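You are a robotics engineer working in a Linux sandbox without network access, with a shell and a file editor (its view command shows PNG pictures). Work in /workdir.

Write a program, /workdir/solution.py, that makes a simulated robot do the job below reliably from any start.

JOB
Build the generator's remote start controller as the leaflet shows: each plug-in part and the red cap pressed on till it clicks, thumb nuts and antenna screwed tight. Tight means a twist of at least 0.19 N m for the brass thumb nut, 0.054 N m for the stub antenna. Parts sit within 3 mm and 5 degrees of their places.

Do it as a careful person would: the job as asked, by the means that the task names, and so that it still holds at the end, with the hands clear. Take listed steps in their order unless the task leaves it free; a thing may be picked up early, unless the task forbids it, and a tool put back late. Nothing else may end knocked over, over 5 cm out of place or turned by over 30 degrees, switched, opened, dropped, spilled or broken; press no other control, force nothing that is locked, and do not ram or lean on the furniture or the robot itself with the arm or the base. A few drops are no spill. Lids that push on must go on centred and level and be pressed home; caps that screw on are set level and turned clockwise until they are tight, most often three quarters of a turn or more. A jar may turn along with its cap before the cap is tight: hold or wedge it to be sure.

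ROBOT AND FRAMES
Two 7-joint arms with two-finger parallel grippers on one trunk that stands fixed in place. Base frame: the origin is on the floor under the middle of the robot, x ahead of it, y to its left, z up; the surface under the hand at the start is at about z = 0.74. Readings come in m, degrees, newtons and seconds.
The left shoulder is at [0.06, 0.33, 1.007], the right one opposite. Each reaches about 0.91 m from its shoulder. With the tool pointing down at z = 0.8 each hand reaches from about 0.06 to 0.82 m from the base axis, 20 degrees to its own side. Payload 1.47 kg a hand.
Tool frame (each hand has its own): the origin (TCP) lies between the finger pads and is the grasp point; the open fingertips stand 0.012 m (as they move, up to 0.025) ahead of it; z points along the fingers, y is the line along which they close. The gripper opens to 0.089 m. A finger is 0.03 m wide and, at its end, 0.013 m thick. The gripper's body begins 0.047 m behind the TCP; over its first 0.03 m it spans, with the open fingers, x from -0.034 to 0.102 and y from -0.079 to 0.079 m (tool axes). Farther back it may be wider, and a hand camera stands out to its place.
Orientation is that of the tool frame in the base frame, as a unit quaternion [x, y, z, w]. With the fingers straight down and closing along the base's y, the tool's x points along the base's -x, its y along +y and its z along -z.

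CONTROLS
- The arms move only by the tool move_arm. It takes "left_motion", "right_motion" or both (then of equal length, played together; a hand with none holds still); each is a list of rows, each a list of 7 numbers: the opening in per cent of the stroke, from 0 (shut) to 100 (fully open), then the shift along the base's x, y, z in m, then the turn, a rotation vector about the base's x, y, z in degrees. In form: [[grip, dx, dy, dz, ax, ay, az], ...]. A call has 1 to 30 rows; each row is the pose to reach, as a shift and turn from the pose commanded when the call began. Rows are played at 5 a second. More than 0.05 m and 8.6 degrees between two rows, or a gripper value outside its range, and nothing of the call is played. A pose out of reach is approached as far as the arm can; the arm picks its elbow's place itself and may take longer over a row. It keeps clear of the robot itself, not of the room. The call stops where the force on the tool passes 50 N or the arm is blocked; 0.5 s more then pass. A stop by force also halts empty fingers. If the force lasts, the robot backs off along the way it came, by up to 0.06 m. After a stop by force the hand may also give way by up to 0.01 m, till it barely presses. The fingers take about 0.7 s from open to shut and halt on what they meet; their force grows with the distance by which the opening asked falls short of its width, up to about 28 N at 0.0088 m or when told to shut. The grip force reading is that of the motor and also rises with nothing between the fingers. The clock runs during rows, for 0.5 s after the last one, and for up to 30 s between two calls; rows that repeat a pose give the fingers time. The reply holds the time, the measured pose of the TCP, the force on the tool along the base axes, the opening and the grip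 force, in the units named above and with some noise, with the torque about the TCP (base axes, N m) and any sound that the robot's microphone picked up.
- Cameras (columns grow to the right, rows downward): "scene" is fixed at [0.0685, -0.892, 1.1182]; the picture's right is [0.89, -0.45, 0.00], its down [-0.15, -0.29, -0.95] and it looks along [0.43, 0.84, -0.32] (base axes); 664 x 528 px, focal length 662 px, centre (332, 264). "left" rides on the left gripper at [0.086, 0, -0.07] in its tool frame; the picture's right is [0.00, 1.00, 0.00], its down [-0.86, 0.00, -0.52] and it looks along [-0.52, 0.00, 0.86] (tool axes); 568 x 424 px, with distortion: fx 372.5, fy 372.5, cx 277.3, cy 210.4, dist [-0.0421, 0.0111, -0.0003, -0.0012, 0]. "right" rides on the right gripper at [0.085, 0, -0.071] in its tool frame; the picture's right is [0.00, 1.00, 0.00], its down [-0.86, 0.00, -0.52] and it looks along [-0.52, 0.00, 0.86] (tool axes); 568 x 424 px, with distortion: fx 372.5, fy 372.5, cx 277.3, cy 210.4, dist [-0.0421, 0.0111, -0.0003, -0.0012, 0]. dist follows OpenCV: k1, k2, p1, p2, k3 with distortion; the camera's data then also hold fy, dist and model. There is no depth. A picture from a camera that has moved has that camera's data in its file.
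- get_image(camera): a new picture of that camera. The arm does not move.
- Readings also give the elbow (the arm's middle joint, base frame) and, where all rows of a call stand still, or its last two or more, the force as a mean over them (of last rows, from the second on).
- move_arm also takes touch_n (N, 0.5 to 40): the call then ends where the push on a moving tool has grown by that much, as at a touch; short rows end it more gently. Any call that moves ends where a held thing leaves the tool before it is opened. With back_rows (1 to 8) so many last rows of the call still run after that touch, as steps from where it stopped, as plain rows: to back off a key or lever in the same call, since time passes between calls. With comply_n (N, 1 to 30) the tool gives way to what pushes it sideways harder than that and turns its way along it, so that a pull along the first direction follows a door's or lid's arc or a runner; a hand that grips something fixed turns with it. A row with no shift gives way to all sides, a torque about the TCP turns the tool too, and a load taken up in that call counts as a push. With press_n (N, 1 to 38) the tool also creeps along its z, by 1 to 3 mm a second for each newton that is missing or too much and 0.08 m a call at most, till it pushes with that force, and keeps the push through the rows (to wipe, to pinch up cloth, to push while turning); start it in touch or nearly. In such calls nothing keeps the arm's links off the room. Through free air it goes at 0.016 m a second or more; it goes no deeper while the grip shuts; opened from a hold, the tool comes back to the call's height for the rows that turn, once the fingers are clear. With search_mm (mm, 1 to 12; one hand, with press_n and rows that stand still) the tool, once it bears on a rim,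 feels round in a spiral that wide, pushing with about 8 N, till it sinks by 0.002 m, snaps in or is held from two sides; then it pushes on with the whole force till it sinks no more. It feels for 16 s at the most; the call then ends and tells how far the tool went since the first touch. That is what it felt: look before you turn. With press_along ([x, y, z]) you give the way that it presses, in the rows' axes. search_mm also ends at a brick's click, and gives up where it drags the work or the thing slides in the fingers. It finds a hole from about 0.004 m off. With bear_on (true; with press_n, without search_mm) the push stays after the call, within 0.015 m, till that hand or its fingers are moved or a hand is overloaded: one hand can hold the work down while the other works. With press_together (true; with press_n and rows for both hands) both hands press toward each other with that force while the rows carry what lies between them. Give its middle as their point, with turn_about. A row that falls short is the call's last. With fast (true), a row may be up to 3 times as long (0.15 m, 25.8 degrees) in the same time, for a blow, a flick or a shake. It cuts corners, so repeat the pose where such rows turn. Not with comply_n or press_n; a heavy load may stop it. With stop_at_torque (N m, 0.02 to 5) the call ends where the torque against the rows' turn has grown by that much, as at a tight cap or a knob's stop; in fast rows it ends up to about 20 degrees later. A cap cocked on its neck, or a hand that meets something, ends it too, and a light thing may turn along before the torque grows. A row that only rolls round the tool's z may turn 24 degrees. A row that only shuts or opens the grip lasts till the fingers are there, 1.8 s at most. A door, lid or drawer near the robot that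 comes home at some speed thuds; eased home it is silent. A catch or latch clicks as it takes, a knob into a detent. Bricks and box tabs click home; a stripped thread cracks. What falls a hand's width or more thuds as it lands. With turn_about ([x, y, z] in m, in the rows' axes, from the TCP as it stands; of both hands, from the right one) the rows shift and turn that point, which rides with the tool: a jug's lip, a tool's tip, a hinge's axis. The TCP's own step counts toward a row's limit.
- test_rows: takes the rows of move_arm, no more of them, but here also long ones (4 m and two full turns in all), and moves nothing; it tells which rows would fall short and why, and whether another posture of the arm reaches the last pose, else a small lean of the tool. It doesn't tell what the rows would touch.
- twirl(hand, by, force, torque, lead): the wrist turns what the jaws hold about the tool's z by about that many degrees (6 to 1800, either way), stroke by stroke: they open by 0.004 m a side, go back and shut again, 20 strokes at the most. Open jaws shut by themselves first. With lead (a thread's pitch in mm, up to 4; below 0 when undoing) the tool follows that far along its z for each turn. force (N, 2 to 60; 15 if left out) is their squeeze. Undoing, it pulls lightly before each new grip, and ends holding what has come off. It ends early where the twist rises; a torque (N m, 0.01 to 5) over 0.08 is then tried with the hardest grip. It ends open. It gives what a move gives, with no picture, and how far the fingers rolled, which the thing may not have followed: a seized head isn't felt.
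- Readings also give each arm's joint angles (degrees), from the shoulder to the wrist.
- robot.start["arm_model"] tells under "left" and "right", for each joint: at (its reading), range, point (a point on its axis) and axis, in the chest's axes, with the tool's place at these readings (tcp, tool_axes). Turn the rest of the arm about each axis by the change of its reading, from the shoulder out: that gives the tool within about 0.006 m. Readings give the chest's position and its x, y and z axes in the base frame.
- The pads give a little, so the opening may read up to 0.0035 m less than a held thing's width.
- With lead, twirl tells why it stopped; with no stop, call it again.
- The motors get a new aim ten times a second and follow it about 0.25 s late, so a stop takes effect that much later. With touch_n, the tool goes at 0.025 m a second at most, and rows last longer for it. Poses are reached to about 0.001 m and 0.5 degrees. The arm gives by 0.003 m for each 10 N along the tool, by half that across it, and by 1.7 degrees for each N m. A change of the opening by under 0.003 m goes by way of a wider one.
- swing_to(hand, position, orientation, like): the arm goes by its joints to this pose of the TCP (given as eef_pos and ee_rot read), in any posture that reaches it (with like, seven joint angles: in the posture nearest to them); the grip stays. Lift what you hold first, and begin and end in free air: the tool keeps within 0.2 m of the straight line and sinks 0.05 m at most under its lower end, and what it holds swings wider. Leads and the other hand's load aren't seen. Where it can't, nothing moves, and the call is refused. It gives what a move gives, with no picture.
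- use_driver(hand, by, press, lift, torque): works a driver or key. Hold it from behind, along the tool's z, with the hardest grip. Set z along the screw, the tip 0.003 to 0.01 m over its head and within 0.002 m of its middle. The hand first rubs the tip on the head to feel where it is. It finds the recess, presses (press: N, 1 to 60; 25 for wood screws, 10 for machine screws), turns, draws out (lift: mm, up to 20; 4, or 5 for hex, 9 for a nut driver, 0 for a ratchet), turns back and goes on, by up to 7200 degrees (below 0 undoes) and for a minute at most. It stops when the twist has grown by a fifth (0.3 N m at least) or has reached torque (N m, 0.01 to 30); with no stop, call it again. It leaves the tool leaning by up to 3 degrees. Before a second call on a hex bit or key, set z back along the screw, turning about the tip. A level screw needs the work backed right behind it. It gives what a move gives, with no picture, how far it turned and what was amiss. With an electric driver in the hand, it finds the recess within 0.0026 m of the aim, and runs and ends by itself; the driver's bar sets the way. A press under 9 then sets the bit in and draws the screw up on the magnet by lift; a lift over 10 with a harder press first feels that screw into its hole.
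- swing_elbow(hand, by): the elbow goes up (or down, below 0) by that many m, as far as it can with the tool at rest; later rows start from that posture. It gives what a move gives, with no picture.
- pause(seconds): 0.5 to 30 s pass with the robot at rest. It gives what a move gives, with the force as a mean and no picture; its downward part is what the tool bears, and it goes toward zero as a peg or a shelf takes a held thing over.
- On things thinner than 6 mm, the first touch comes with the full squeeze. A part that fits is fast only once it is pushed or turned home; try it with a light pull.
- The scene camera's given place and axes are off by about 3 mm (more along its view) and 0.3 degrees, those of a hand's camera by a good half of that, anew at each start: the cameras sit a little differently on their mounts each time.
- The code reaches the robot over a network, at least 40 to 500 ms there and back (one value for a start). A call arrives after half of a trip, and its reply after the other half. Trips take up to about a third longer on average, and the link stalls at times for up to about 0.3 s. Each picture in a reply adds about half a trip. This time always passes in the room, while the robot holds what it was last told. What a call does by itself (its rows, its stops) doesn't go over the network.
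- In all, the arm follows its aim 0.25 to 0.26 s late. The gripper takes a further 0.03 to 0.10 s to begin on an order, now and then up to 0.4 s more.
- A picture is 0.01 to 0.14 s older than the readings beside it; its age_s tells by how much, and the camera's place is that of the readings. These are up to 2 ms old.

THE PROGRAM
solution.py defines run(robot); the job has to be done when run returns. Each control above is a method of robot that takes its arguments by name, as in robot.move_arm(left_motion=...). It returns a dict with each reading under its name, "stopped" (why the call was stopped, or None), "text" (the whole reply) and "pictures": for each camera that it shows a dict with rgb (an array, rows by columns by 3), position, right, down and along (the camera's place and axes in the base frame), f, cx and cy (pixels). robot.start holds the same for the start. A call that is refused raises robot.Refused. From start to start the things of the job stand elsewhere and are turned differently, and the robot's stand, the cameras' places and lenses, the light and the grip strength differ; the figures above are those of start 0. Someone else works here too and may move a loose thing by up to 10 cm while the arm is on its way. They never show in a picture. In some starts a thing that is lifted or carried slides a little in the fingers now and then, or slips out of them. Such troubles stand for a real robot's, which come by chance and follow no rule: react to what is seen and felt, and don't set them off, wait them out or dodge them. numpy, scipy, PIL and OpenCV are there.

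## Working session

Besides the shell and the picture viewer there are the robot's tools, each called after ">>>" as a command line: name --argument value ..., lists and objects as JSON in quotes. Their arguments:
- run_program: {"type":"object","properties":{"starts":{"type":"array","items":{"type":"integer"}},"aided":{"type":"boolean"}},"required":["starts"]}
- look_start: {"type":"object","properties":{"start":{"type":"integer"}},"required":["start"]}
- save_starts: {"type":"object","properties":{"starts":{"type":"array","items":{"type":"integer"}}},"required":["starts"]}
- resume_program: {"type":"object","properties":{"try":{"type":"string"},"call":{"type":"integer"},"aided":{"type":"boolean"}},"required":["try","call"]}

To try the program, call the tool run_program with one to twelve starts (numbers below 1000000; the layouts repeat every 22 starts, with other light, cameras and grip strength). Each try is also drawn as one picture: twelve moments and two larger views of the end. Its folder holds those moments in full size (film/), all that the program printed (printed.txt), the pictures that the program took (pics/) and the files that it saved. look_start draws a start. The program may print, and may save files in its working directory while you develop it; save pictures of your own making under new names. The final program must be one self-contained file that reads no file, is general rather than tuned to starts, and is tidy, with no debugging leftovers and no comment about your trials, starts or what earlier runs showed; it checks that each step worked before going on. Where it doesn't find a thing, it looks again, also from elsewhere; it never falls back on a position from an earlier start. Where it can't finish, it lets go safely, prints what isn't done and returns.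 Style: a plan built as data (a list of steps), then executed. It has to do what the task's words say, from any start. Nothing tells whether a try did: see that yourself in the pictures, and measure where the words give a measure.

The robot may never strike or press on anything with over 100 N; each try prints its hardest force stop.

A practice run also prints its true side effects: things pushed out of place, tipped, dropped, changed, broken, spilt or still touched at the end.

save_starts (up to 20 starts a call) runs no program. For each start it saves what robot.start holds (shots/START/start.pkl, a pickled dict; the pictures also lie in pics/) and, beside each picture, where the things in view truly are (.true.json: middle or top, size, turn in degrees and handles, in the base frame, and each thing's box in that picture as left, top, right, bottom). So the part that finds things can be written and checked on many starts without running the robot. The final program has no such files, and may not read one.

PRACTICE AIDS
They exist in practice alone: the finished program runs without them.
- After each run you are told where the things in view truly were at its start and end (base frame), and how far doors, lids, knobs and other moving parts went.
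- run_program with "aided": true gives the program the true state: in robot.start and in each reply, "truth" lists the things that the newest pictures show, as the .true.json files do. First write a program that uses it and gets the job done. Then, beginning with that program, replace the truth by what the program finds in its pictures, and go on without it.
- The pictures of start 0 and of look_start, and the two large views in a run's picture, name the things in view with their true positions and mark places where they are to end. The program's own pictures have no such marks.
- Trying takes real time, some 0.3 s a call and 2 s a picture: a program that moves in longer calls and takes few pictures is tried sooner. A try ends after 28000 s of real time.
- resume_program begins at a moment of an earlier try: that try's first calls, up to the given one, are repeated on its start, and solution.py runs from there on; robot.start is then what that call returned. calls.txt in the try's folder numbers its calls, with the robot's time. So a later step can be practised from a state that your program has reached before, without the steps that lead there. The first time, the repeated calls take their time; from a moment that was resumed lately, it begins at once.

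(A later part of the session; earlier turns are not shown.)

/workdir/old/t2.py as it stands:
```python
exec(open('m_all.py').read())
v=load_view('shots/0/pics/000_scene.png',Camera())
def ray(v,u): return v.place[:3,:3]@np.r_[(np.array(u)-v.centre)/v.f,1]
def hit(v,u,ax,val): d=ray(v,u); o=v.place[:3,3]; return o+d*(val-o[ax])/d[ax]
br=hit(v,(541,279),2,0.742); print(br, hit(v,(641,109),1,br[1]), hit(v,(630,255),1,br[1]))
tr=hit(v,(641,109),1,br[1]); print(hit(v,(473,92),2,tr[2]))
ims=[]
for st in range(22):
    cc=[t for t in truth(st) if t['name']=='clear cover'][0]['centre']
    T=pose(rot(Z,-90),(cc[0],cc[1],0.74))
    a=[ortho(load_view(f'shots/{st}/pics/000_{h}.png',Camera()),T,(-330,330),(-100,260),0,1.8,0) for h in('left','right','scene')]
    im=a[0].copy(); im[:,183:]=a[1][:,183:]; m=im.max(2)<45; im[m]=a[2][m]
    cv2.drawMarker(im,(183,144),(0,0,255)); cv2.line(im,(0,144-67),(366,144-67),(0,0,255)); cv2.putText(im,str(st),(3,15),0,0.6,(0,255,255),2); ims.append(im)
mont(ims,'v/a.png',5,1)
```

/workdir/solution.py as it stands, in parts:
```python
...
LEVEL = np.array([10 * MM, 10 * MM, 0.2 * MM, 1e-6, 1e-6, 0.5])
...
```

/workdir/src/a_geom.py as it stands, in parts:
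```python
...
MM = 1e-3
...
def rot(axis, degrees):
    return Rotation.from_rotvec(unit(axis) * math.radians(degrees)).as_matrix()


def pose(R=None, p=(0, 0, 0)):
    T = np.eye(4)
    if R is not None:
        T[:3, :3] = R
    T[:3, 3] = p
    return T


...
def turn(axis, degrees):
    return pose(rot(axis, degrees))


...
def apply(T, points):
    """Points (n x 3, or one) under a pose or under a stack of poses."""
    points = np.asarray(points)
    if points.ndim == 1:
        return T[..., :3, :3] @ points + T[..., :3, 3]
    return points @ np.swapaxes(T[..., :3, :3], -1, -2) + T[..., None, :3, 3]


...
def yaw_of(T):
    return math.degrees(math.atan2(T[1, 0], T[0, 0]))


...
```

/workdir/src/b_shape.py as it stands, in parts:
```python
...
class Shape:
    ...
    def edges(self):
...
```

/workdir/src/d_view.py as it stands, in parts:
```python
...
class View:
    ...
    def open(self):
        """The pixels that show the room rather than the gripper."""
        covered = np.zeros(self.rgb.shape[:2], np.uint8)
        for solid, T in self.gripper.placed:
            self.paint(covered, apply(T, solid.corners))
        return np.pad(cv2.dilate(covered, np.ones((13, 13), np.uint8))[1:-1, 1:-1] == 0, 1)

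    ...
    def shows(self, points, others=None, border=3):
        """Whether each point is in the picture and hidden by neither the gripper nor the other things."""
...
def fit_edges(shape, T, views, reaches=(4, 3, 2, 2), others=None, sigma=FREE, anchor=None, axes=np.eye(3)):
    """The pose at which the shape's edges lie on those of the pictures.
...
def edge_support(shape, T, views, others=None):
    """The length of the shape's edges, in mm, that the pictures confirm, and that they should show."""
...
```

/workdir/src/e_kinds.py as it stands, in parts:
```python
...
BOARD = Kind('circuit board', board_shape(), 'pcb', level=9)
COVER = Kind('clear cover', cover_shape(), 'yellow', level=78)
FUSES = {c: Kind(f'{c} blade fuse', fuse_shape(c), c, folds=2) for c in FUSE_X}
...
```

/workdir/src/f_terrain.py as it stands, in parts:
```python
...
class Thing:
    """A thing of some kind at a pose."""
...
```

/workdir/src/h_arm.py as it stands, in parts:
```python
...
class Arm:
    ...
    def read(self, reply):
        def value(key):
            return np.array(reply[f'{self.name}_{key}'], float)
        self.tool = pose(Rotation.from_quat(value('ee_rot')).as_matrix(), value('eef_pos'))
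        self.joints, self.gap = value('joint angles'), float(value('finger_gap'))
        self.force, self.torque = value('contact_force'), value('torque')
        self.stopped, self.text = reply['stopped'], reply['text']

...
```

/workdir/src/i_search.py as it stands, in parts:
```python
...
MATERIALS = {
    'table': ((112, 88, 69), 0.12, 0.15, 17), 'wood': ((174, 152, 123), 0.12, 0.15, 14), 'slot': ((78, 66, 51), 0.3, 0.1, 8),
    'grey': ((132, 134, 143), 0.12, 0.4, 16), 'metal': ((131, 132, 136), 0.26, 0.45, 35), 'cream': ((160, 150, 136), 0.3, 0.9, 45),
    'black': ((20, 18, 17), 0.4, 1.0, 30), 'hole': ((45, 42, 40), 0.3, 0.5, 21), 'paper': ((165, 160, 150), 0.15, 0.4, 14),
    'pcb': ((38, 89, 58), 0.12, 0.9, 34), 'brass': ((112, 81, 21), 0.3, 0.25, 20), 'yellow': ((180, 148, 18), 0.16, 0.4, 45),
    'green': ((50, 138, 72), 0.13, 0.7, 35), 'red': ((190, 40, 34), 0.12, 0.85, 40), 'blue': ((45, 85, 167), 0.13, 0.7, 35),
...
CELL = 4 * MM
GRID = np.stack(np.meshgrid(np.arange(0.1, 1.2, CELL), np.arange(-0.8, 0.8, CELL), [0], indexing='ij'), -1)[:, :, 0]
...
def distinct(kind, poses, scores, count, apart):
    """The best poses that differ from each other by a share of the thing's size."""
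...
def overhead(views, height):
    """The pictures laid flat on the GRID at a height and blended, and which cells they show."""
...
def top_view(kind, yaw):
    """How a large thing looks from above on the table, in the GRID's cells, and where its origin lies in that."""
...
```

```bash
cd /workdir && cat src/g_kin.py src/h_arm.py src/k_station.py
```

```text
# ---------------------------------------------------------------- arm kinematics

class Kinematics:
    """One arm's forward and inverse kinematics, for many poses at once (joints in degrees)."""

    def __init__(self, model, chest):
        self.zero = np.array(model['at'], float)
        self.limits = np.array(model['range'], float)
        self.points = apply(chest, np.array(model['point'], float))
        self.axes = unit(np.array(model['axis'], float)) @ chest[:3, :3].T
        tool_axes = Rotation.from_matrix(np.array(model['tool_axes'], float).T).as_matrix()
        self.tool = chest @ pose(tool_axes, model['tcp'])
        self.shoulder = self.points[0]
        self.cross = np.array([np.cross(np.eye(3), a) for a in self.axes])

    def forward(self, joints):
        """Tool poses, and the points and directions of the joints' axes."""
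        angles = np.radians(joints - self.zero)
        T = np.tile(np.eye(4), (len(joints), 1, 1))
        points, axes = np.empty((2, len(joints), 7, 3))
        for i, K in enumerate(self.cross):
            points[:, i] = apply(T, self.points[i])
            axes[:, i] = T[:, :3, :3] @ self.axes[i]
            a = angles[:, i, None, None]
            link = np.tile(np.eye(4), (len(joints), 1, 1))
            link[:, :3, :3] += np.sin(a) * K + (1 - np.cos(a)) * (K @ K)
            link[:, :3, 3] = self.points[i] - link[:, :3, :3] @ self.points[i]
            T = T @ link
        return T @ self.tool, points, axes

    def seeds(self, targets):
        """Elbow-up postures that point the arm at the targets."""
        wrist = targets[:, :3, 3] - 0.25 * targets[:, :3, 2] - self.shoulder
        joints = np.tile([0.0, 30, 0, 100, 0, 50, 0], (len(targets), 1))
        joints[:, 0] = np.degrees(np.arctan2(wrist[:, 1], wrist[:, 0])) * np.sign(self.axes[0, 2])
        T, _, axes = self.forward(joints)
        sine = np.einsum('ni,ni->n', np.cross(T[:, :3, 1], targets[:, :3, 1]), axes[:, 6])
        cosine = np.einsum('ni,ni->n', T[:, :3, 1], targets[:, :3, 1])
        joints[:, 6] = np.degrees(np.arctan2(sine, cosine))
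        return joints

    def inverse(self, targets, start=None, rounds=40):
        """Postures for a stack of tool poses, and whether each pose is reached."""
        joints = self.seeds(targets) if start is None else np.array(np.broadcast_to(start, (len(targets), 7)), float)
        low, high = self.limits[:, 0] + 6, self.limits[:, 1] - 6
        low[3] = 36
        weight = np.array([1, 1, 0.5, 1, 1, 1, 1.0])
        for k in range(rounds):
            T, points, axes = self.forward(joints)
            spin = Rotation.from_matrix(targets[:, :3, :3] @ T[:, :3, :3].transpose(0, 2, 1)).as_rotvec()
            error = np.hstack([targets[:, :3, 3] - T[:, :3, 3], 0.25 * spin])
            J = np.concatenate([np.cross(axes, T[:, None, :3, 3] - points), 0.25 * axes], 2).transpose(0, 2, 1) * weight
            pull = np.zeros_like(joints)
            if start is None and k < rounds - 10:
                pull[:, 2] = 0.5 * np.radians(35 - joints[:, 2])
            error_left = error - np.einsum('nij,nj->ni', J, pull)
            gram = J @ J.transpose(0, 2, 1) + 2e-4 * np.eye(6)
            step = (pull + np.einsum('nji,nj->ni', J, np.linalg.solve(gram, error_left[..., None])[..., 0])) * weight
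            step *= np.minimum(1, 0.4 / np.maximum(np.abs(step).max(1, keepdims=True), 1e-9))
            joints += np.degrees(step)
            joints[:, :6] = np.clip(joints[:, :6], low[:6], high[:6])
        if start is None:
            joints[:, 6] = (joints[:, 6] + 180) % 360 - 180
        return joints, (np.linalg.norm(error, axis=1) < 1e-3) & (np.abs(joints[:, 6]) < high[6])


# ---------------------------------------------------------------- an arm

STROKE = 88.9 * MM


class Trouble(Exception):
    """Something did not go as planned."""


class Arm:
    """One arm with its gripper and camera."""

    def __init__(self, robot, name):
        start = robot.start
        self.robot, self.name, self.side = robot, name, 1 if name == 'left' else -1
        self.kinematics = Kinematics(start['arm_model'][name], pose(np.array(start['chest axes']).T, start['chest position']))
        self.camera = Camera()
        self.read(start)
        self.mount = inv(self.tool) @ View(start['pictures'][name], self.camera).stated
        self.opening = self.gap
        self.load, self.hold = None, None

    def read(self, reply):
        def value(key):
            return np.array(reply[f'{self.name}_{key}'], float)
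        self.tool = pose(Rotation.from_quat(value('ee_rot')).as_matrix(), value('eef_pos'))
        self.joints, self.gap = value('joint angles'), float(value('finger_gap'))
        self.force, self.torque = value('contact_force'), value('torque')
        self.stopped, self.text = reply['stopped'], reply['text']

    def call(self, control, **arguments):
        try:
            self.read(getattr(self.robot, control)(**arguments))
        except self.robot.Refused as refusal:
            raise Trouble(f'{control} was refused: {refusal}') from None

    def play(self, steps, **options):
        """Plays steps (shifts and turns from where the tool stands) as the rows of one call."""
        grip = float(np.clip(100 * self.opening / STROKE, 0, 100))
        rows = [[grip] + step[:3].tolist() + np.degrees(step[3:]).tolist() for step in np.asarray(steps, float)]
        self.call('move_arm', **{f'{self.name}_motion': rows}, **options)

    def move(self, target, speed=0.2, rest=0, **options):
        """Moves the tool straight to a pose, and stays there for `rest` rows."""
        while True:
            step = step_between(self.tool, target)
            count = max(1, math.ceil(np.linalg.norm(step[:3]) / (0.2 * speed)), math.ceil(math.degrees(np.linalg.norm(step[3:])) / 8))
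            shares = np.minimum(np.arange(1, count + rest + 1) / count, 1)
            self.play(shares[:30, None] * step, **options)
            if len(shares) <= 30 or self.stopped:
                return

    def move_by(self, offset, **options):
        self.move(shift(*offset) @ self.tool, **options)

    def set_opening(self, opening):
        self.opening = opening
        self.play(np.zeros((1, 6)))

    def swing(self, target, joints):
        self.call('swing_to', hand=self.name, position=target[:3, 3].tolist(),
                  orientation=Rotation.from_matrix(target[:3, :3]).as_quat().tolist(), like=joints.tolist())

    def picture(self):
        view = View(self.robot.get_image(camera=self.name)['pictures'][self.name], self.camera)
        self.tool = view.stated @ inv(self.mount)
        view.gripper = Hull([(solid, self.tool) for solid in fingers_shape(round(self.gap / MM)).solids + knuckles(self.gap / MM)])
        return view

    def looking(self, point, reach, elevation, azimuth):
        """The tool's pose at which the camera looks at a point from `reach` away."""
        along = heading(azimuth) * math.cos(math.radians(elevation)) - Z * math.sin(math.radians(elevation))
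        right = heading(azimuth + 90)
        return pose(np.array([right, np.cross(along, right), along]).T, point - reach * along) @ inv(self.mount)

    def room(self, terrain, joints):
        """The clearance of the arm, the gripper and its load in each posture."""
        tools, points, _ = self.kinematics.forward(joints)
        shares = np.linspace(0, 1, 9)[:, None]
        spine = np.concatenate([points[:, None, a] * (1 - shares) + points[:, None, b] * shares for a, b in ((3, 4), (4, 6))], 1)
        around = 0.05 * np.array([X, -X, Y, -Y, -Z])
        parts = [(spine[:, :, None] + around).reshape(len(joints), -1, 3), apply(tools, gripper_outline(round(self.gap / MM)))]
        if self.load:
            parts.append(apply(tools @ self.hold, self.load.shape.outside[::3]))
        return terrain.room(np.concatenate(parts, 1))

# ---------------------------------------------------------------- getting about

class Station:
    """The robot's two arms and what it knows of the table."""
    RISES = (0, 0.03, 0.06, 0.1, 0.15, 0.21)
    SWING_ROOM = 13 * MM

    def __init__(self, robot):
        self.arms = self.left, self.right = [Arm(robot, name) for name in ('left', 'right')]
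        self.table = 0.74
        self.things = []
        self.mapped = None, None

    def lying(self, *without):
        """The things that no hand holds."""
        return [thing for thing in self.things if thing not in without and all(thing is not arm.load for arm in self.arms)]

    def terrain(self, *without):
        things = self.lying(*without)
        state = [self.table] + [(thing.name, thing.T.tobytes()) for thing in things]
        if state != self.mapped[0]:
            self.mapped = state, Terrain(self.table, things)
        return self.mapped[1]

    def ladder(self, arm, T, joints):
        """The poses straight above one that the arm reaches: each with its rise and posture."""
        poses = np.array([shift(z=rise) @ T for rise in self.RISES])
        postures, reached = arm.kinematics.inverse(poses, joints, rounds=15)
        return [rung for rung, ok in zip(zip(self.RISES, poses, postures), reached) if ok] or [(0, T, joints)]

    def route(self, arm, target, joints):
        """The lowest two poses, over the tool and over the target, between which the arm swings clear."""
        pairs = itertools.product(self.ladder(arm, arm.tool, arm.joints), self.ladder(arm, target, joints))
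        for start, end in sorted(pairs, key=lambda pair: pair[0][0] + pair[1][0]):
            count = 4 + int(np.abs(end[2] - start[2]).max() / 3)
            if arm.room(self.terrain(), np.linspace(start[2], end[2], count)).min() >= self.SWING_ROOM:
                return start, end
        return None

    def travel(self, arm, target, joints=None):
        """Brings the tool to a pose in free air, over whatever is in the way."""
        self.park(self.right if arm is self.left else self.left)
        if joints is None:
            (joints,), (reached,) = arm.kinematics.inverse(target[None])
            if not reached:
                raise Trouble('a place is out of reach')
        if not self.route(arm, target, joints):
            self.park(arm)
        self.swing(arm, target, joints)

    def swing(self, arm, target, joints):
        route = self.route(arm, target, joints)
        if not route:
            raise Trouble('there is no clear way')
        (rise, above, _), (drop, over, posture) = route
        if rise:
            arm.move(above)
        arm.swing(over, posture)
        if drop and not arm.stopped:
            arm.move(target)
        if arm.stopped or distance(arm.tool, target) > 5 * MM:
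            raise Trouble(f'the {arm.name} arm did not get where it was sent')

    def park(self, arm):
        """Takes an arm up and to its own side."""
        rest = pose(rot(Z, -20 * arm.side) @ rot(Y, 180), (0.3, 0.45 * arm.side, self.table + 0.3))
        if distance(arm.tool, rest) > 0.02:
            self.swing(arm, rest, arm.kinematics.inverse(rest[None])[0][0])

    def look_from(self, arm, poses):
        """A picture from the first of the tool's poses that is clear and within reach."""
        poses = np.array(poses)
        postures, reached = arm.kinematics.inverse(poses)
        usable = np.flatnonzero(reached & (arm.room(self.terrain(), postures) >= self.SWING_ROOM))
        if not len(usable):
            return None
        self.travel(arm, poses[usable[0]], postures[usable[0]])
        arm.play(np.zeros((1, 6)))
        return arm.picture()

    def look_at(self, arm, point, reach, elevation, azimuth):
        """A picture of a point, from as near the given direction as can be."""
        changes = itertools.product((0, -10, 10, -20, 20), (0, -15, 15, -30, 30, -50, 50), (0, 0.04, 0.08))
        changes = sorted(changes, key=lambda c: abs(c[0]) + abs(c[1]) / 2 + 300 * c[2])
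        return self.look_from(arm, [arm.looking(point, reach + far, min(elevation + up, 85), azimuth + aside) for up, aside, far in changes])
```

```bash
cd /workdir && cat src/i_search.py
```

```text
# ---------------------------------------------------------------- colours

# material: its lit colour, how much its brightness varies, how often it is shaded, how much white shine it shows
MATERIALS = {
    'table': ((112, 88, 69), 0.12, 0.15, 17), 'wood': ((174, 152, 123), 0.12, 0.15, 14), 'slot': ((78, 66, 51), 0.3, 0.1, 8),
    'grey': ((132, 134, 143), 0.12, 0.4, 16), 'metal': ((131, 132, 136), 0.26, 0.45, 35), 'cream': ((160, 150, 136), 0.3, 0.9, 45),
    'black': ((20, 18, 17), 0.4, 1.0, 30), 'hole': ((45, 42, 40), 0.3, 0.5, 21), 'paper': ((165, 160, 150), 0.15, 0.4, 14),
    'pcb': ((38, 89, 58), 0.12, 0.9, 34), 'brass': ((112, 81, 21), 0.3, 0.25, 20), 'yellow': ((180, 148, 18), 0.16, 0.4, 45),
    'green': ((50, 138, 72), 0.13, 0.7, 35), 'red': ((190, 40, 34), 0.12, 0.85, 40), 'blue': ((45, 85, 167), 0.13, 0.7, 35),
    'orange': ((167, 73, 16), 0.17, 0.85, 33),
}
MATERIAL_INDEX = {name: i for i, name in enumerate([*MATERIALS, 'any'])}
LEVELS = 48
CELL = 4 * MM
GRID = np.stack(np.meshgrid(np.arange(0.1, 1.2, CELL), np.arange(-0.8, 0.8, CELL), [0], indexing='ij'), -1)[:, :, 0]


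def colour_bins(rgb):
    levels = (np.sqrt(np.clip(rgb, 0, 255) / 256) * LEVELS).astype(np.int32)
    return levels @ np.array([LEVELS ** 2, LEVELS, 1], np.int32)


def colour_density(bins, blur):
    counts = np.bincount(bins.ravel(), minlength=LEVELS ** 3).reshape([LEVELS] * 3)
    return ndimage.gaussian_filter((counts / bins.size).astype(np.float32), blur).ravel()


def material_colours(colour, spread, shade, shine, count):
    """Colours that a material shows: lit or shaded, with some white shine, and blurred into the table at its edges."""
    rng = np.random.default_rng(0)
    light = np.exp(spread * rng.normal(size=(count, 1)) + 0.04 * rng.normal(size=(count, 3)))
    light *= np.where(rng.random((count, 1)) < shade, rng.uniform(0.25, 1, (count, 1)), 1)
    rgb = light * colour + shine * rng.exponential(size=(count, 1))
    table = np.multiply(MATERIALS['table'][0], rng.uniform(0.4, 1.1, (count, 1)))
    return rgb + np.maximum(rng.uniform(-2.5, 0.4, (count, 1)), 0) * (table - rgb) + rng.normal(0, 1.5, (count, 3))


def material_densities(balance):
    """How likely each colour is on each material, for a camera with the given colour gains."""
    tables = [colour_density(colour_bins(material_colours(*look, 150000) * balance), 0.6) for look in MATERIALS.values()]
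    return np.log(np.array(tables + [0 * tables[0]], np.float32) + 1e-7)


def learn_colours(camera, views):
    """Sets what a camera expects of each material and of the room at large."""
    bins = np.concatenate([view.bins[::2, ::2][view.open[::2, ::2]] for view in views])
    camera.materials = material_densities(camera.balance)
    camera.room = np.logaddexp(camera.materials[MATERIAL_INDEX['table']] - 0.5, np.log(colour_density(bins, 3) + 3e-6)).astype(np.float32)


def balance_colours(camera, thing, views):
    """Takes a camera's colour gains from the grey and wooden tops of a thing."""
    skin, gains = thing.shape.skin, []
    for view, material in itertools.product(views, ('grey', 'wood')):
        points = apply(thing.T, skin.points[(skin.materials == material) & (unit(skin.areas)[:, 2] > 0.9)])
        rgb = sample(view.rgb, view.project(points[view.shows(points)])[None])[0].astype(float)
        gains.append(np.log(np.where(rgb.max(1, keepdims=True) < 252, rgb + 0.5, np.nan) / MATERIALS[material][0]))
    gains = np.vstack(gains)
    brightness = np.nan_to_num(gains.mean(1), nan=1)
    camera.balance = np.exp(np.median(brightness) + np.nanmedian(gains - brightness[:, None], 0))


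class Evidence:
    """Tells how much better a thing at some pose would explain a picture's colours than the known things do."""

    def __init__(self, view, known=()):
        self.view, self.to_camera = view, inv(view.place)
        self.explained = view.camera.room[view.bins]
        covered = {}
        for thing in known:
            for solid in thing.shape.solids:
                if solid.material in MATERIALS:
                    view.paint(covered.setdefault(solid.material, np.zeros_like(view.bins, np.uint8)), apply(thing.T, solid.corners))
        for material, mask in covered.items():
            mask = cv2.dilate(mask, np.ones((5, 5), np.uint8)) > 0
            self.explained[mask] = np.maximum(self.explained[mask], view.camera.materials[MATERIAL_INDEX[material], view.bins[mask]])

    def odds(self, local, materials):
        """The log odds for materials at points in the camera's frame, and whether the picture shows them."""
        uv = self.view.pixels(local) + 0.5
        u, v = (np.clip(uv[..., k], 0, size - 1).astype(np.int32) for k, size in enumerate(self.view.size))
        pixel = v * self.view.size[0] + u
        odds = self.view.camera.materials[materials, self.view.bins.ravel()[pixel]] - self.explained.ravel()[pixel]
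        shown = self.view.open.ravel()[pixel] & (materials != MATERIAL_INDEX['any'])
        return np.clip(odds, -2.5, 5), shown

    def score(self, shape, poses, others=None):
        """For each pose: the log odds summed over the area that shows (mm2), and that area."""
        looks = shape.looks
        to_camera = (self.to_camera @ poses).astype(np.float32)
        sight = -np.einsum('nji,nj->ni', to_camera[:, :3, :3], apply(to_camera, shape.middle))
        odds, shown = self.odds(apply(to_camera, looks.points), looks.materials)
        areas = looks.areas[np.argmax(sight @ SIGHTS.T, 1)] * shown
        if others:
            areas *= ~others.hides(apply(poses, looks.points).reshape(-1, 3), self.view.eye, -MM).reshape(areas.shape)
        return np.stack([np.sum(areas * odds, 1), areas.sum(1)])


def total_score(evidence, shape, poses, others=None):
    return sum(e.score(shape, poses, others) for e in evidence)


def sightings(evidence, material, height, size, count, nearest=0.1):
    """The places at a height where the pictures show the most of a material, in patches of a size."""
    cell = 4 * MM
    points = np.stack(np.meshgrid(np.arange(nearest, 1.15, cell), np.arange(-0.8, 0.8, cell), [height], indexing='ij'), -1)[:, :, 0]
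    total = seen = 0
    for e in evidence:
        odds, shown = e.odds(apply(e.to_camera, points).astype(np.float32), MATERIAL_INDEX[material])
        total, seen = total + np.maximum(odds, -0.5) * shown, seen + shown
    merit = cv2.GaussianBlur(total / (seen + 0.7), None, size / cell / 3)
    peaks = np.flatnonzero((merit == ndimage.maximum_filter(merit, 2 * round(size / cell / 2) + 1)) & (merit > 0))
    return points.reshape(-1, 3)[peaks[np.argsort(-merit.ravel()[peaks])[:count]]]


def distinct(kind, poses, scores, count, apart):
    """The best poses that differ from each other by a share of the thing's size."""
    shape, order, kept = kind.shape, np.argsort(-scores), []
    marks = shape.middle + shape.radius * np.array([Z, -Z] if kind.round else [X, -X, Z])
    places = apply(poses[order], marks)
    alive = np.ones(len(order), bool)
    while alive.any() and len(kept) < count:
        kept.append(order[alive.argmax()])
        for twin in poses[kept[-1]] @ kind.symmetries[:1 if kind.round else None]:
            alive &= np.linalg.norm(places - apply(twin, marks), axis=2).max(1) > apart * shape.radius
    return poses[kept]


def climb(shape, poses, rate, spread, settle=lambda poses: poses, rounds=8, tries=16):
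    """Improves each pose by random steps that get smaller."""
    rng = np.random.default_rng(0)
    centre = shift(*shape.middle)
    for size in np.geomspace(1, 0.15, rounds):
        steps = rng.normal(size=(len(poses), tries, 6)) * spread * size
        steps[:, 0] = 0
        trials = settle((nudge((poses @ centre)[:, None], steps) @ inv(centre)).reshape(-1, 4, 4))
        scores = rate(trials).reshape(len(poses), tries)
        poses = trials[scores.argmax(1) + tries * np.arange(len(poses))]
    return poses, scores.max(1)


def merit_of(shape, T, evidence, others):
    """How well a pose explains the pictures, by colours and by edges."""
    odds, area = total_score(evidence, shape, T[None], others)[:, 0]
    found, total = edge_support(shape, T, [e.view for e in evidence], others)
    return SimpleNamespace(T=T, merit=odds + 8 * (found - 0.4 * total), odds=odds / (area + 100), area=area, support=found / (total + 10))


def overhead(views, height):
    """The pictures laid flat on the GRID at a height and blended, and which cells they show."""
    total = weight = 0
    for view in views:
        uv = view.project(GRID + height * Z)
        shown = sample(view.open.astype(np.float32), uv)[..., None] / np.sum((GRID + height * Z - view.eye) ** 2, 2, keepdims=True) ** 2
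        total, weight = total + shown * sample(cv2.blur(view.rgb, (3, 3)), uv) / view.camera.balance, weight + shown
    return (total / np.maximum(weight, 1e-6)).astype(np.float32), weight[..., 0] > 0


def top_view(kind, yaw):
    """How a large thing looks from above on the table, in the GRID's cells, and where its origin lies in that."""
    solids = [s for s in kind.shape.solids if s.material in MATERIALS and s.corners[:, 2].max() > kind.level - 0.02]
    outlines = [apply(turn(Z, yaw), s.corners)[:, :2] / CELL for s in solids]
    low, high = np.floor(np.vstack(outlines).min(0)) - 5, np.ceil(np.vstack(outlines).max(0)) + 5
    picture = np.full((*(3 * (high - low)).astype(int), 3), MATERIALS['table'][0], np.float32)
    for solid, outline in sorted(zip(solids, outlines), key=lambda pair: pair[0].corners[:, 2].max()):
        cv2.fillConvexPoly(picture, cv2.convexHull((3 * (outline - low)[:, ::-1] + 1.5).astype(np.int32)), MATERIALS[solid.material][0])
    return cv2.resize(picture, None, fx=1 / 3, fy=1 / 3, interpolation=cv2.INTER_AREA), -low * CELL


def locate_large(kind, views, table, searched):
    """The best level pose of a large thing within the GRID's `searched` cells, and how sure it is."""
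    mosaic, shown = overhead(views, table + kind.level)
    mosaic[~(shown & searched)] = MATERIALS['table'][0]
    poses, scores = [], []
    for yaw in range(0, 360, 4) if kind.loose else range(-134, -45, 4):
        picture, origin = top_view(kind, yaw)
        match = cv2.matchTemplate(mosaic, picture - picture.mean((0, 1)), cv2.TM_CCORR)
        spread = np.maximum(cv2.matchTemplate(mosaic, picture, cv2.TM_CCOEFF_NORMED), 0)
        merit = np.minimum(match / np.sum((picture - picture.mean((0, 1))) ** 2), 0.5) * 2 * spread
        cell = np.unravel_index(merit.argmax(), merit.shape)
        poses.append(pose(rot(Z, yaw), GRID[cell] + np.r_[origin, table]))
        scores.append(merit.max())
    poses = distinct(kind, np.array(poses), np.array(scores), 3, 0.15)
    views = sorted(views, key=lambda view: -view.shows(apply(poses[0], kind.shape.edges.points[::10])).sum())[:4]
    poses = [fit_edges(kind.shape, T, views, (8, 6, 4, 3, 2), sigma=LEVEL) for T in poses]
    supports = [found / (total + 100) for found, total in (edge_support(kind.shape, T, views) for T in poses)]
    return poses[np.argmax(supports)], max(supports), max(scores)


def locate_part(kind, point, evidence, terrain, others, leaning=True):
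    """The best pose of a small part near a point: at rest on a level surface, or else leaning on something."""
    shape, views = kind.shape, [e.view for e in evidence]
    feet = np.vstack([shape.corners, shape.edges.points[::8]])

    def settle(poses, floating=False):
        points, middles = apply(poses, feet), apply(poses, shape.middle)[:, None]
        sink = (terrain.height(points - 1.5 * MM * unit(points - middles)) - points[..., 2]).max(1)
        poses[:, 2, 3] += np.maximum(sink - MM, 0) if floating else sink
        return poses

    def rate(trials):
        return total_score(evidence, shape, trials)[0]

    def placed(orientations, offsets):
        return np.array([shift(*(point + offset)) @ T @ shift(*-shape.middle) for T in orientations for offset in offsets])

    yaws = [turn(Z, yaw) for yaw in range(0, 360, 20)]
    resting = [yaw @ rest for rest in kind.rests for yaw in (yaws[:1] if kind.round and abs(rest[2, 2]) > 0.99 else yaws)]
    poses = settle(placed(resting, [0 * X] + [7 * MM * heading(a) for a in range(0, 360, 72)]))
    poses, scores = climb(shape, distinct(kind, poses, rate(poses), 10, 0.5), rate, np.r_[4 * MM, 4 * MM, 0, 0, 0, 0.2], settle, 6)
    fits = [merit_of(shape, fit_edges(shape, T, views, (3, 2, 2), others, RESTING), evidence, others)
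            for T in distinct(kind, poses, scores, 4, 0.25)]
    best = max(fits, key=lambda fit: fit.merit)
    around = apply(best.T, shape.middle) + [radius * heading(a) for a in range(0, 360, 30) for radius in (0, shape.radius / 2, shape.radius)]
    if leaning and np.ptp(terrain.height(around, 5)) > 2 * MM:
        point = apply(best.T, shape.middle)
        poses = settle(placed([pose(R) for R in Rotation.random(900, 0).as_matrix()], [-4 * MM * Z]), True)
        poses = np.vstack([distinct(kind, poses, rate(poses), 12, 0.6), [fit.T for fit in fits[:2]]])
        poses, scores = climb(shape, poses, rate, np.r_[[3 * MM] * 3, [0.2] * 3], lambda T: settle(T, True), 10)
        for T in distinct(kind, poses, scores, 4, 0.25):
            fit = merit_of(shape, fit_edges(shape, T, views, (3, 3, 2, 2), others, NEAR), evidence, others)
            fit.merit -= 0.25 * fit.area
            best = max(best, fit, key=lambda fit: fit.merit)
    return best
```

```bash
cd /workdir && cat dev.py x_dev.py x_survey2.py t2.py fake.py
```

```text
import json,glob,pickle,time,sys,os
os.environ['OMP_NUM_THREADS']=os.environ['OPENBLAS_NUM_THREADS']='1'
for _f in sorted(glob.glob('/workdir/src/[a-y]_*.py')): exec(compile(open(_f).read(),_f,'exec'))
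cv2.setNumThreads(1)
from mont import mont
np.set_printoptions(precision=3,suppress=True,linewidth=170)
MOUNT0=pose(np.array([[0,1,0],[-0.8563,0,-0.5166],[-0.5166,0,0.8563]]).T,(0.086,0,-0.07))
def load_view(f,cam,gap=89):
    p=json.load(open(f[:-4]+'.json')); p['rgb']=cv2.imread(f)[...,::-1]
    v=View(p,cam); v.name=f
    if 'scene' not in f:
        T=v.stated@inv(MOUNT0); v.gripper=Hull([(s,T) for s in fingers_shape(round(gap)).solids+knuckles(gap)])
    return v
def load_run(d,start=False):
    cams={h:Camera() for h in('left','right')}
    return [load_view(f,cams[f[:-4].split('_')[-1]]) for f in sorted(glob.glob(d+'/pics/*.png')) if 'scene' not in f and (start or '/000_' not in f)],cams
def truth(st):
    th={}
    for c in ['scene','left','right']:
        for t in json.load(open(f'/workdir/shots/{st%22}/pics/000_{c}.true.json'))['things']: th[(t['name'],tuple(t['centre']))]=t
    return list(th.values())
def showfix(c): return step_between(np.eye(4),c.fix)*np.r_[[1000]*3,[57.3]*3]
def ortho(view,T,xr,yr,z=0,res=0.25,grid=10):
    xs=np.arange(xr[0],xr[1],res); ys=np.arange(yr[1],yr[0],-res)
    P=np.stack(np.broadcast_arrays(xs[None],ys[:,None],z),-1)*MM
    uv=view.project(apply(T,P.reshape(-1,3))).reshape(len(ys),len(xs),2)
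    im=cv2.remap(view.rgb,uv.astype(np.float32),None,cv2.INTER_CUBIC)[...,::-1].copy()
    if grid:
        for x in range(int(np.ceil(xr[0]/grid))*grid,xr[1],grid):
            u=int((x-xr[0])/res)
            for y in range(int(np.ceil(yr[0]/grid))*grid,yr[1],grid):
                cv2.drawMarker(im,(u,int((yr[1]-y)/res)),(255,0,255),cv2.MARKER_CROSS,4)
                if x==0: cv2.putText(im,str(y),(2,int((yr[1]-y)/res)+4),0,0.35,(0,255,255))
            cv2.putText(im,str(x),(u-8,10),0,0.35,(0,255,255))
    return im
def overlay(view,items,scale=3,half=None,centre=None,gamma=0.8):
    im=view.rgb[...,::-1]; o=np.zeros(2)
    if half:
        s,T=items[0]; c=view.project(apply(T,s.middle) if centre is None else centre); o=np.round(c-half)
        im=cv2.warpAffine(np.ascontiguousarray(im),np.array([[1,0,-o[0]],[0,1,-o[1]]]),(2*half,2*half))
    im=cv2.resize(im,None,fx=scale,fy=scale,interpolation=cv2.INTER_CUBIC)
    im=(255*(im/255.)**gamma).astype('uint8')
    for k,(s,T) in enumerate(items):
        seen=s.edges_seen(apply(inv(T),view.eye))
        P=s.edges.points[seen]; d=s.edges.spans[seen]*0.3
        ok=apply(inv(view.place)@T,P)[:,2]>0.02
        a=(view.project(apply(T,P-d))-o+0.5)*scale-0.5; b=(view.project(apply(T,P+d))-o+0.5)*scale-0.5
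        for p,q in zip(a[ok],b[ok]):
            if np.abs(p).max()<5000 and np.abs(q).max()<5000: cv2.line(im,tuple((p*16).astype(int)),tuple((q*16).astype(int)),(255,255,0) if k==0 else (255,0,255),1,cv2.LINE_AA,4)
    return np.ascontiguousarray(im[::-1,::-1])
def sdir(st): return (glob.glob(f'/workdir/runs/009_start{st}')+glob.glob(f'/workdir/runs/010_start{st}'))[0]
def survey(st):
    d=sdir(st); cams={h:Camera() for h in('left','right')}
    V={h:[load_view(f,cams[h]) for f in sorted(glob.glob(d+f'/pics/*{h}.png'))] for h in cams}
    data=pickle.load(open(d+'/data.pkl','rb'))
    th={(t['name'],tuple(t['centre'])):t for n,ts in data['truths'] for t in ts}
    for t in truth(st): th[(t['name'],tuple(t['centre']))]=t
    return V,cams,list(th.values())

# ======================= development harness
import time,json,os,pickle,traceback
cv2.setNumThreads(1)
LOG=open('log.txt','w')
T0=time.time()
def log(*a):
    print(*a,file=LOG,flush=True)
np.set_printoptions(precision=4,suppress=True,linewidth=200)
START=int(os.getcwd().split('start')[-1].split('_')[0]) if 'start' in os.getcwd() else 0
KINDS={k.name:k for k in [BOARD,COVER,RELAY,NUT,CAP,ANTENNA,*FUSES.values(),*BLOCKS.values(),*MODULES.values()]}
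class Spy:
    """logs every call"""
    def __init__(s,robot):
        s.robot=robot; s.Refused=robot.Refused; s.start=robot.start; s.n=0; s.truths=[]; s.truth=robot.start.get('truth'); s.pics=[]; s.last=robot.start
    def __getattr__(s,name):
        f=getattr(s.robot,name)
        def g(**kw):
            s.n+=1
            h=kw.get('hand') or kw.get('camera') or ('left' if 'left_motion' in kw else 'right')
            if h=='scene': h='right'
            try: r=f(**kw)
            except s.Refused as e:
                log(s.n,name,'REFUSED',e); raise
            if name!='get_image': s.last=r
            extra=[l for l in r['text'].split('\n') if l.strip() and not l.startswith(('left_','right_','chest','time_s','left j','right j'))]
            opts={k:(np.round(v,3).tolist() if not isinstance(v,(str,bool)) else v) for k,v in kw.items() if 'motion' not in k and k not in('hand','camera','position','orientation','like')}
            rows=kw.get(h+'_motion')
            if rows: opts['n']=len(rows); opts['to']=[round(rows[-1][0])]+np.round(np.array(rows[-1][1:])*[1e3,1e3,1e3,1,1,1],1).tolist()
            if name=='get_image':
                log(s.n,'pic',h[0])
                s.pics.append((s.n,h,s.last[h+'_finger_gap']))
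                if r.get('truth') is not None: s.truth=r['truth']; s.truths.append((s.n,r['truth']))
            else:
                log(s.n,name[:5],h[0],r['time_s'],opts or '','p',(np.array(r[h+'_eef_pos'])*1e3).round(1).tolist(),'F',list(r[h+'_contact_force']),'T',list(r[h+'_torque']),'g',round(r[h+'_finger_gap']*1e3,1),r[h+'_grasp_force'],*([r['stopped']] if r['stopped'] else []),*extra)
            return r
        return g
def saved_truth():
    th={}
    for c in ['scene','left','right']:
        for t in json.load(open(f'/workdir/shots/{START%22}/pics/000_{c}.true.json'))['things']: th[(t['name'],tuple(t['centre']))]=t
    return list(th.values())
def rough_world(st):
    """things from the saved truth, upright guesses"""
    for t in saved_truth():
        k=KINDS[t['name']]
        R=rot(Z,t['yaw'])@rot(Y,t['tilt'])
        st.things.append(Thing(k,pose(R,t['centre'])@shift(*-k.shape.middle)))
    cover=[t for t in st.things if t.kind is COVER][0]
    c=cover.centre
    base=Thing(BASE,pose(rot(Z,-90),(c[0]-0.235,c[1],0.74)))
    st.things+=[base,Thing(LEAFLET,pose(rot(Z,-90),(c[0]+0.10,c[1],0.74))),Thing(TRAY,base.T@shift(0.32,0.01))]
    return base
def run(robot):
    spy=Spy(robot); st=Station(spy); base=rough_world(st)
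    b=base.T[:3,3]
    out=[]
    for arm in (st.right,st.left):
        s=arm.side
        views=[((0,0,0.015),0.26,50,0),((0,0,0.015),0.25,48,-s*90),((0,0,0.015),0.26,65,-s*165),((0,0,0.015),0.27,62,s*50),
               ((-0.04,s*0.2,0),0.34,62,0),((0.19,s*0.2,0),0.34,60,0),((0.19,s*0.42,0),0.34,60,0),((-0.04,s*0.42,0),0.34,62,0),
               ((0.0,s*0.36,0),0.34,58,-s*90),((0.2,s*0.3,0),0.33,55,-s*70),((0.16,0,0),0.28,60,-s*60)]
        for d,reach,el,az in views:
            try:
                v=st.look_at(arm,b+d,reach,el,az)
                if v is None: log('no view',d,az)
            except Trouble as e: log('TROUBLE',e)
    st.park(st.left)
    pickle.dump(dict(pics=spy.pics,truths=spy.truths,start={k:v for k,v in robot.start.items() if k!='pictures'}),open('data.pkl','wb'))
    log('cpu',time.process_time(),'real',time.time()-T0)
exec(open('dev.py').read())
from multiprocessing import Pool
def one(st):
    V,cams,th=survey(st); o=[]
    t0=time.time()
    T,s,n=locate_large(BASE,[V['right'][0],V['left'][0],V['right'][4]],0.74,GRID[...,0]>0)
    r={}; o+=[st,round(s,2),round(n,2)]
    for h in ('right','left'):
        T=calibrate(BASE.shape,T,V[h][1:5]); a,b=edge_support(BASE.shape,T,V[h][1:5])
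        balance_colours(cams[h],Thing(BASE,T),V[h][1:5])
        r[h]=(T,cams[h].fix,cams[h].balance); o+=[round(a/b,2)]
    things=[Thing(BASE,T)]
    views=[v for h in V for v in (V[h][0],*V[h][5:])]
    L=apply(inv(T),GRID); on=(abs(L[...,0])<0.61)&(L[...,1]>-0.13)
    for k in (BOARD,COVER,TRAY,PEG_BOARD,LEAFLET):
        free=on&(Terrain(0.74,things).height(GRID,5)<0.742) if k is not COVER else on
        P,s,n=locate_large(k,views,0.7408,free); things.append(Thing(k,P))
        rel=inv(T)@P
        o+=['|',k.name[:4],(rel[:2,3]*1e3).round(),round(yaw_of(rel)),round(float(n),2),round(s,2)]
    print(*o,round(time.time()-t0),flush=True)
    r['things']=[(t.name,t.T) for t in things]
    if st in(0,9,16,21): cv2.imwrite(f'v/m{st}.png',np.clip(overhead(views,0.75)[0][::-1,::-1,::-1],0,255))
    return r
with Pool(2) as p: out=p.map(one,range(22),1)
pickle.dump(out,open('cal.pkl','wb'))
mont([f'v/m{s}.png' for s in(0,9,16,21)],'v/a.png',2,1.8)
# a kinematic stand-in for the robot, to catch slips of the pen before a real try
import pickle,sys,os,numpy as np,runpy
st=int(sys.argv[1]); d=f'/tmp/fake_start{st}'; os.makedirs(d,exist_ok=True); os.chdir(d)
S=runpy.run_path('/workdir/solution.py'); globals().update({k:v for k,v in S.items() if not k.startswith('__')})
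class Fake:
    class Refused(Exception): pass
    def __init__(s):
        s.start=pickle.load(open(f'/workdir/shots/{st}/start.pkl','rb')); s.a={h:Arm(s,h) for h in('left','right')}; s.t=0
    def rep(s):
        r=dict(stopped=None,text='',time_s=round(s.t,1))
        for h,a in s.a.items():
            r.update({h+'_eef_pos':a.tool[:3,3],h+'_ee_rot':Rotation.from_matrix(a.tool[:3,:3]).as_quat(),h+'_joint angles':a.joints,h+'_finger_gap':a.gap,h+'_contact_force':[0,0,0],h+'_torque':[0,0,0],h+'_grasp_force':0})
        return r
    def move_arm(s,left_motion=None,right_motion=None,**kw):
        for h,m in(('left',left_motion),('right',right_motion)):
            if m:
                assert len(m)<=30
                a=s.a[h]; T0=a.tool
                for r in m:
                    a.tool=nudge(T0,np.r_[r[1:4],np.radians(r[4:])]); q,ok=a.kinematics.inverse(a.tool[None],a.joints,10); a.joints=q[0]
                a.gap=r[0]/100*STROKE; s.t+=0.2*len(m)+0.7
        return s.rep()
    def swing_to(s,hand,position,orientation,like):
        a=s.a[hand]; a.tool=pose(Rotation.from_quat(orientation).as_matrix(),position); s.t+=1.2+np.abs(a.joints-like).max()/50; a.joints=np.array(like); return s.rep()
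    def get_image(s,camera):
        p=dict(s.start['pictures'][camera]); T=s.a[camera].tool@s.a[camera].mount
        p.update(position=T[:3,3],right=T[:3,0],down=T[:3,1],along=T[:3,2]); return dict(text='',pictures={camera:p})
S['run'](Fake())
```

View /workdir/start0/pics/000_scene.png

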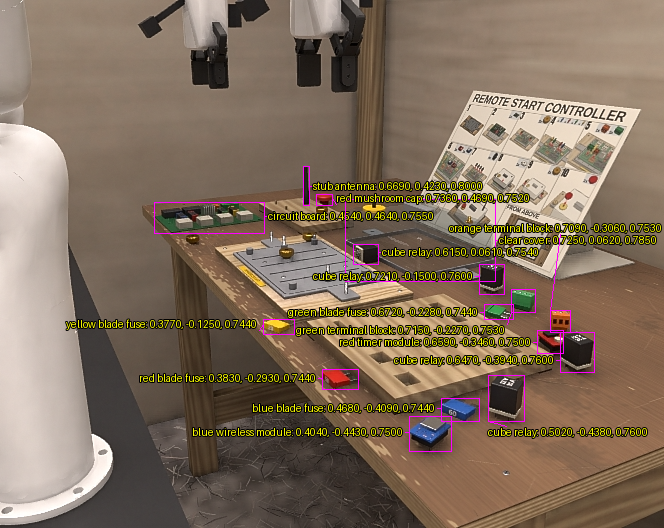

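```bash
cd /workdir && python3 - <<'E'
import re
s=open('src/i_search.py').read()
a=s.index('def top_view'); b=s.index('def locate_part')
s=s[:a]+'''def top_view(kind, yaw):
    """How a large thing looks at its level, in the GRID's cells, and where its origin lies in that."""
    solids = [s for s in kind.shape.solids if s.material in MATERIALS and s.corners[:, 2].min() < kind.level + 0.02]
    outlines = [apply(turn(Z, yaw), s.corners)[:, :2] / CELL for s in solids]
    low, high = np.floor(np.vstack(outlines).min(0)) - 4, np.ceil(np.vstack(outlines).max(0)) + 4
    picture = np.full((*(3 * (high - low)).astype(int), 3), MATERIALS['table'][0], np.float32)
    for solid, outline in sorted(zip(solids, outlines), key=lambda pair: pair[0].corners[:, 2].max()):
        cv2.fillConvexPoly(picture, cv2.convexHull((3 * (outline - low)[:, ::-1] + 1.5).astype(np.int32)), MATERIALS[solid.material][0])
    return cv2.resize(picture, None, fx=1 / 3, fy=1 / 3, interpolation=cv2.INTER_AREA), -low * CELL


def locate_large(kind, views, table, searched):
    """The best level pose of a large thing within the GRID's `searched` cells, and the share of its edges that are seen there."""
    mosaic, shown = overhead(views, table + kind.level)
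    mosaic[~(shown & searched)] = MATERIALS['table'][0]
    poses, scores = [], []
    for yaw in range(0, 360, 5) if kind.loose else range(-135, -44, 5):
        picture, origin = top_view(kind, yaw)
        picture -= picture.mean((0, 1))
        match = np.maximum(cv2.matchTemplate(mosaic, picture, cv2.TM_CCORR), 0) / np.sum(picture ** 2)
        mean, square = (cv2.blur(image, picture.shape[1::-1], anchor=(0, 0))[:len(match), :match.shape[1]] for image in (mosaic, mosaic ** 2))
        merit = match * np.minimum(match, 0.5) / np.sqrt((square - mean ** 2).sum(2) + 10) * picture.std()
        cell = np.unravel_index(merit.argmax(), merit.shape)
        poses.append(pose(rot(Z, yaw), GRID[cell] + np.r_[origin, table]))
        scores.append(merit.max())
    poses = distinct(kind, np.array(poses), np.array(scores), 6, 0.06)
    views = sorted(views, key=lambda view: -view.shows(apply(poses[0], kind.shape.edges.points[::10])).sum())[:4]
    for reaches, kept in (((9, 7, 5), 3), ((4, 3, 3, 2), 1)):
        poses = [fit_edges(kind.shape, T, views, reaches, sigma=LEVEL) for T in poses]
        supports = [found / (total + 100) for found, total in (edge_support(kind.shape, T, views) for T in poses)]
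        poses = [poses[k] for k in np.argsort(supports)[::-1][:kept]]
    return poses[0], max(supports)


'''+s[b:]
s=s.replace('CELL = 4 * MM','CELL = 5 * MM')
open('src/i_search.py','w').write(s)
s=open('src/e_kinds.py').read()
s=s.replace("'yellow', level=78","'yellow', level=3")
open('src/e_kinds.py','w').write(s)
s=open('t2.py').read()
s=s.replace('T,s,n=','T,s=').replace(',round(n,2)','').replace('P,s,n=','P,s=').replace(',round(float(n),2)','')
s=s.replace("things.append(Thing(k,P))\n","things.append(Thing(k,P))\n        if k.loose:\n            t=[t for t in th if t['name']==k.name][0]; o+=['| err',((things[-1].centre-t['centre'])*1e3).round()[:2],round((yaw_of(P)-t['yaw']+180)%360-180,1),round(s,2)]; continue\n")
open('t2.py','w').write(s)
E
time python3 t2.py
```

```text
0 0.43 0.68 0.7 | err [ 0. -0.] 0.1 0.74 | err [ 25. 213.] 52.2 0.11 | tray [325.  15.] 0 0.72 | peg  [-321.  145.] 2 0.66 | leaf [ 13. 367.] 4 0.31 19
1 0.64 0.7 0.63 | err [1. 0.] -0.6 0.63 | err [1. 1.] -0.0 0.49 | tray [325.  15.] 0 0.71 | peg  [-301.  145.] -6 0.66 | leaf [-11. 355.] 5 0.29 20
3 0.57 0.73 0.68 | err [-1.  1.] 0.1 0.71 | err [1. 0.] 1.1 0.43 | tray [325.  16.] 0 0.83 | peg  [-331.  164.] 10 0.63 | leaf [  2. 346.] 1 0.46 19
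2 0.67 0.72 0.7 | err [1. 1.] -0.7 0.59 | err [ 45. 205.] 47.1 0.11 | tray [325.  17.] 1 0.79 | peg  [-375.  137.] -2 0.58 | leaf [ 35. 344.] 1 0.7 20
4 0.5 0.7 0.65 | err [-1. -0.] -0.1 0.68 | err [1. 0.] -0.8 0.49 | tray [330.   3.] 1 0.79 | peg  [-370.  155.] 8 0.59 | leaf [ 30. 325.] 1 0.64 20
5 0.65 0.71 0.74 | err [ 1. -1.] -0.6 0.67 | err [ 59. 196.] -132.7 0.19 | tray [325.  16.] 0 0.85 | peg  [-329.  151.] 0 0.61 | leaf [  5. 341.] 2 0.63 19
6 0.58 0.69 0.73 | err [ 0. -1.] -0.2 0.78 | err [ 2. -0.] 0.2 0.56 | tray [325.  15.] 0 0.76 | peg  [-325.  149.] 0 0.73 | leaf [  2. 344.] 0 0.66 21
7 0.57 0.7 0.7 | err [ 0. -1.] -0.2 0.75 | err [  84. -195.] -60.2 0.11 | tray [325.  14.] 0 0.8 | peg  [-302.  139.] -5 0.65 | leaf [-62. 327.] -2 0.67 22
8 0.51 0.61 0.69 | err [-1.  0.] 0.1 0.76 | err [ 49. 213.] 48.9 0.14 | tray [325.  14.] 0 0.78 | peg  [-359.  183.] 3 0.68 | leaf [ 19. 343.] -5 0.38 20
9 0.6 0.73 0.71 | err [-0.  1.] -0.0 0.79 | err [-0.  0.] -0.2 0.64 | tray [325.  15.] 0 0.87 | peg  [-325.  150.] 0 0.64 | leaf [ -2. 346.] 0 0.67 22
10 0.55 0.69 0.63 | err [0. 1.] 0.4 0.64 | err [1. 0.] 0.3 0.56 | tray [325.  16.] 0 0.82 | peg  [-368.  158.] -1 0.55 | leaf [ 10. 363.] 5 0.26 21
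11 0.54 0.71 0.69 | err [-0. -1.] 0.1 0.72 | err [ 0. -1.] -0.5 0.58 | tray [325.  15.] 0 0.81 | peg  [-328.  159.] 13 0.62 | leaf [-12. 346.] 0 0.61 21
12 0.55 0.68 0.66 | err [ 1. -1.] 0.1 0.49 | err [ 1. -1.] -0.8 0.51 | tray [325.  18.] 0 0.79 | peg  [-324.  146.] 0 0.41 | leaf [  1. 347.] 1 0.51 21
13 0.6 0.71 0.65 | err [-1.  1.] 0.1 0.63 | err [ 293. -311.] -174.4 0.18 | tray [325.  14.] 0 0.82 | peg  [-345.  163.] -3 0.56 | leaf [  2. 345.] 0 0.69 20
14 0.67 0.7 0.73 | err [ 1. -0.] -0.1 0.71 | err [ 1. -0.] 1.1 0.56 | tray [325.  16.] 0 0.84 | peg  [-344.  182.] -7 0.58 | leaf [  1. 345.] 0 0.62 20
15 0.52 0.72 0.71 | err [-0. -0.] -0.5 0.76 | err [ 1. -0.] 0.6 0.61 | tray [325.  15.] 0 0.84 | peg  [-295.  226.] 18 0.71 | leaf [  2. 344.] 0 0.64 22
16 0.46 0.73 0.71 | err [ 0. -0.] -0.0 0.7 | err [ 48. 206.] -131.9 0.18 | tray [324.  16.] 0 0.86 | peg  [-126.  445.] 0 0.25 | leaf [-24. 344.] 0 0.48 23
17 0.56 0.69 0.71 | err [-1.  0.] -0.2 0.68 | err [  23. -261.] -78.8 0.22 | tray [325.  17.] 0 0.76 | peg  [-318.  156.] 1 0.6 | leaf [ 40. 339.] 6 0.4 22
18 0.56 0.67 0.67 | err [-1. -1.] 0.5 0.71 | err [ 39. 214.] -132.9 0.1 | tray [325.  14.] 0 0.81 | peg  [-366.  128.] -1 0.59 | leaf [ -5. 343.] 1 0.61 20
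19 0.61 0.69 0.68 | err [-0. -0.] 0.0 0.68 | err [-0. -1.] 0.3 0.46 | tray [324.  16.] 0 0.79 | peg  [-337.  147.] 9 0.51 | leaf [ 15. 342.] -2 0.63 21
20 0.62 0.68 0.71 | err [ 0. -0.] 0.3 0.74 | err [ 1. -0.] 0.4 0.6 | tray [326.  16.] 0 0.82 | peg  [-331.  136.] 4 0.68 | leaf [-20. 342.] -2 0.55 21
21 0.49 0.72 0.72 | err [-1. -0.] 0.2 0.79 | err [1. 0.] -0.1 0.56 | tray [326.  43.] -1 0.75 | peg  [-325.  224.] -24 0.7 | leaf [  8. 358.] 4 0.34 20[ WARN:0@20.404] global loadsave.cpp:1063 imwrite_ Unsupported depth image for selected encoder is fallbacked to CV_8U.
[ WARN:0@187.773] global loadsave.cpp:1063 imwrite_ Unsupported depth image for selected encoder is fallbacked to CV_8U.

real	3m54.355s
user	7m36.713s
sys	0m2.950s
```

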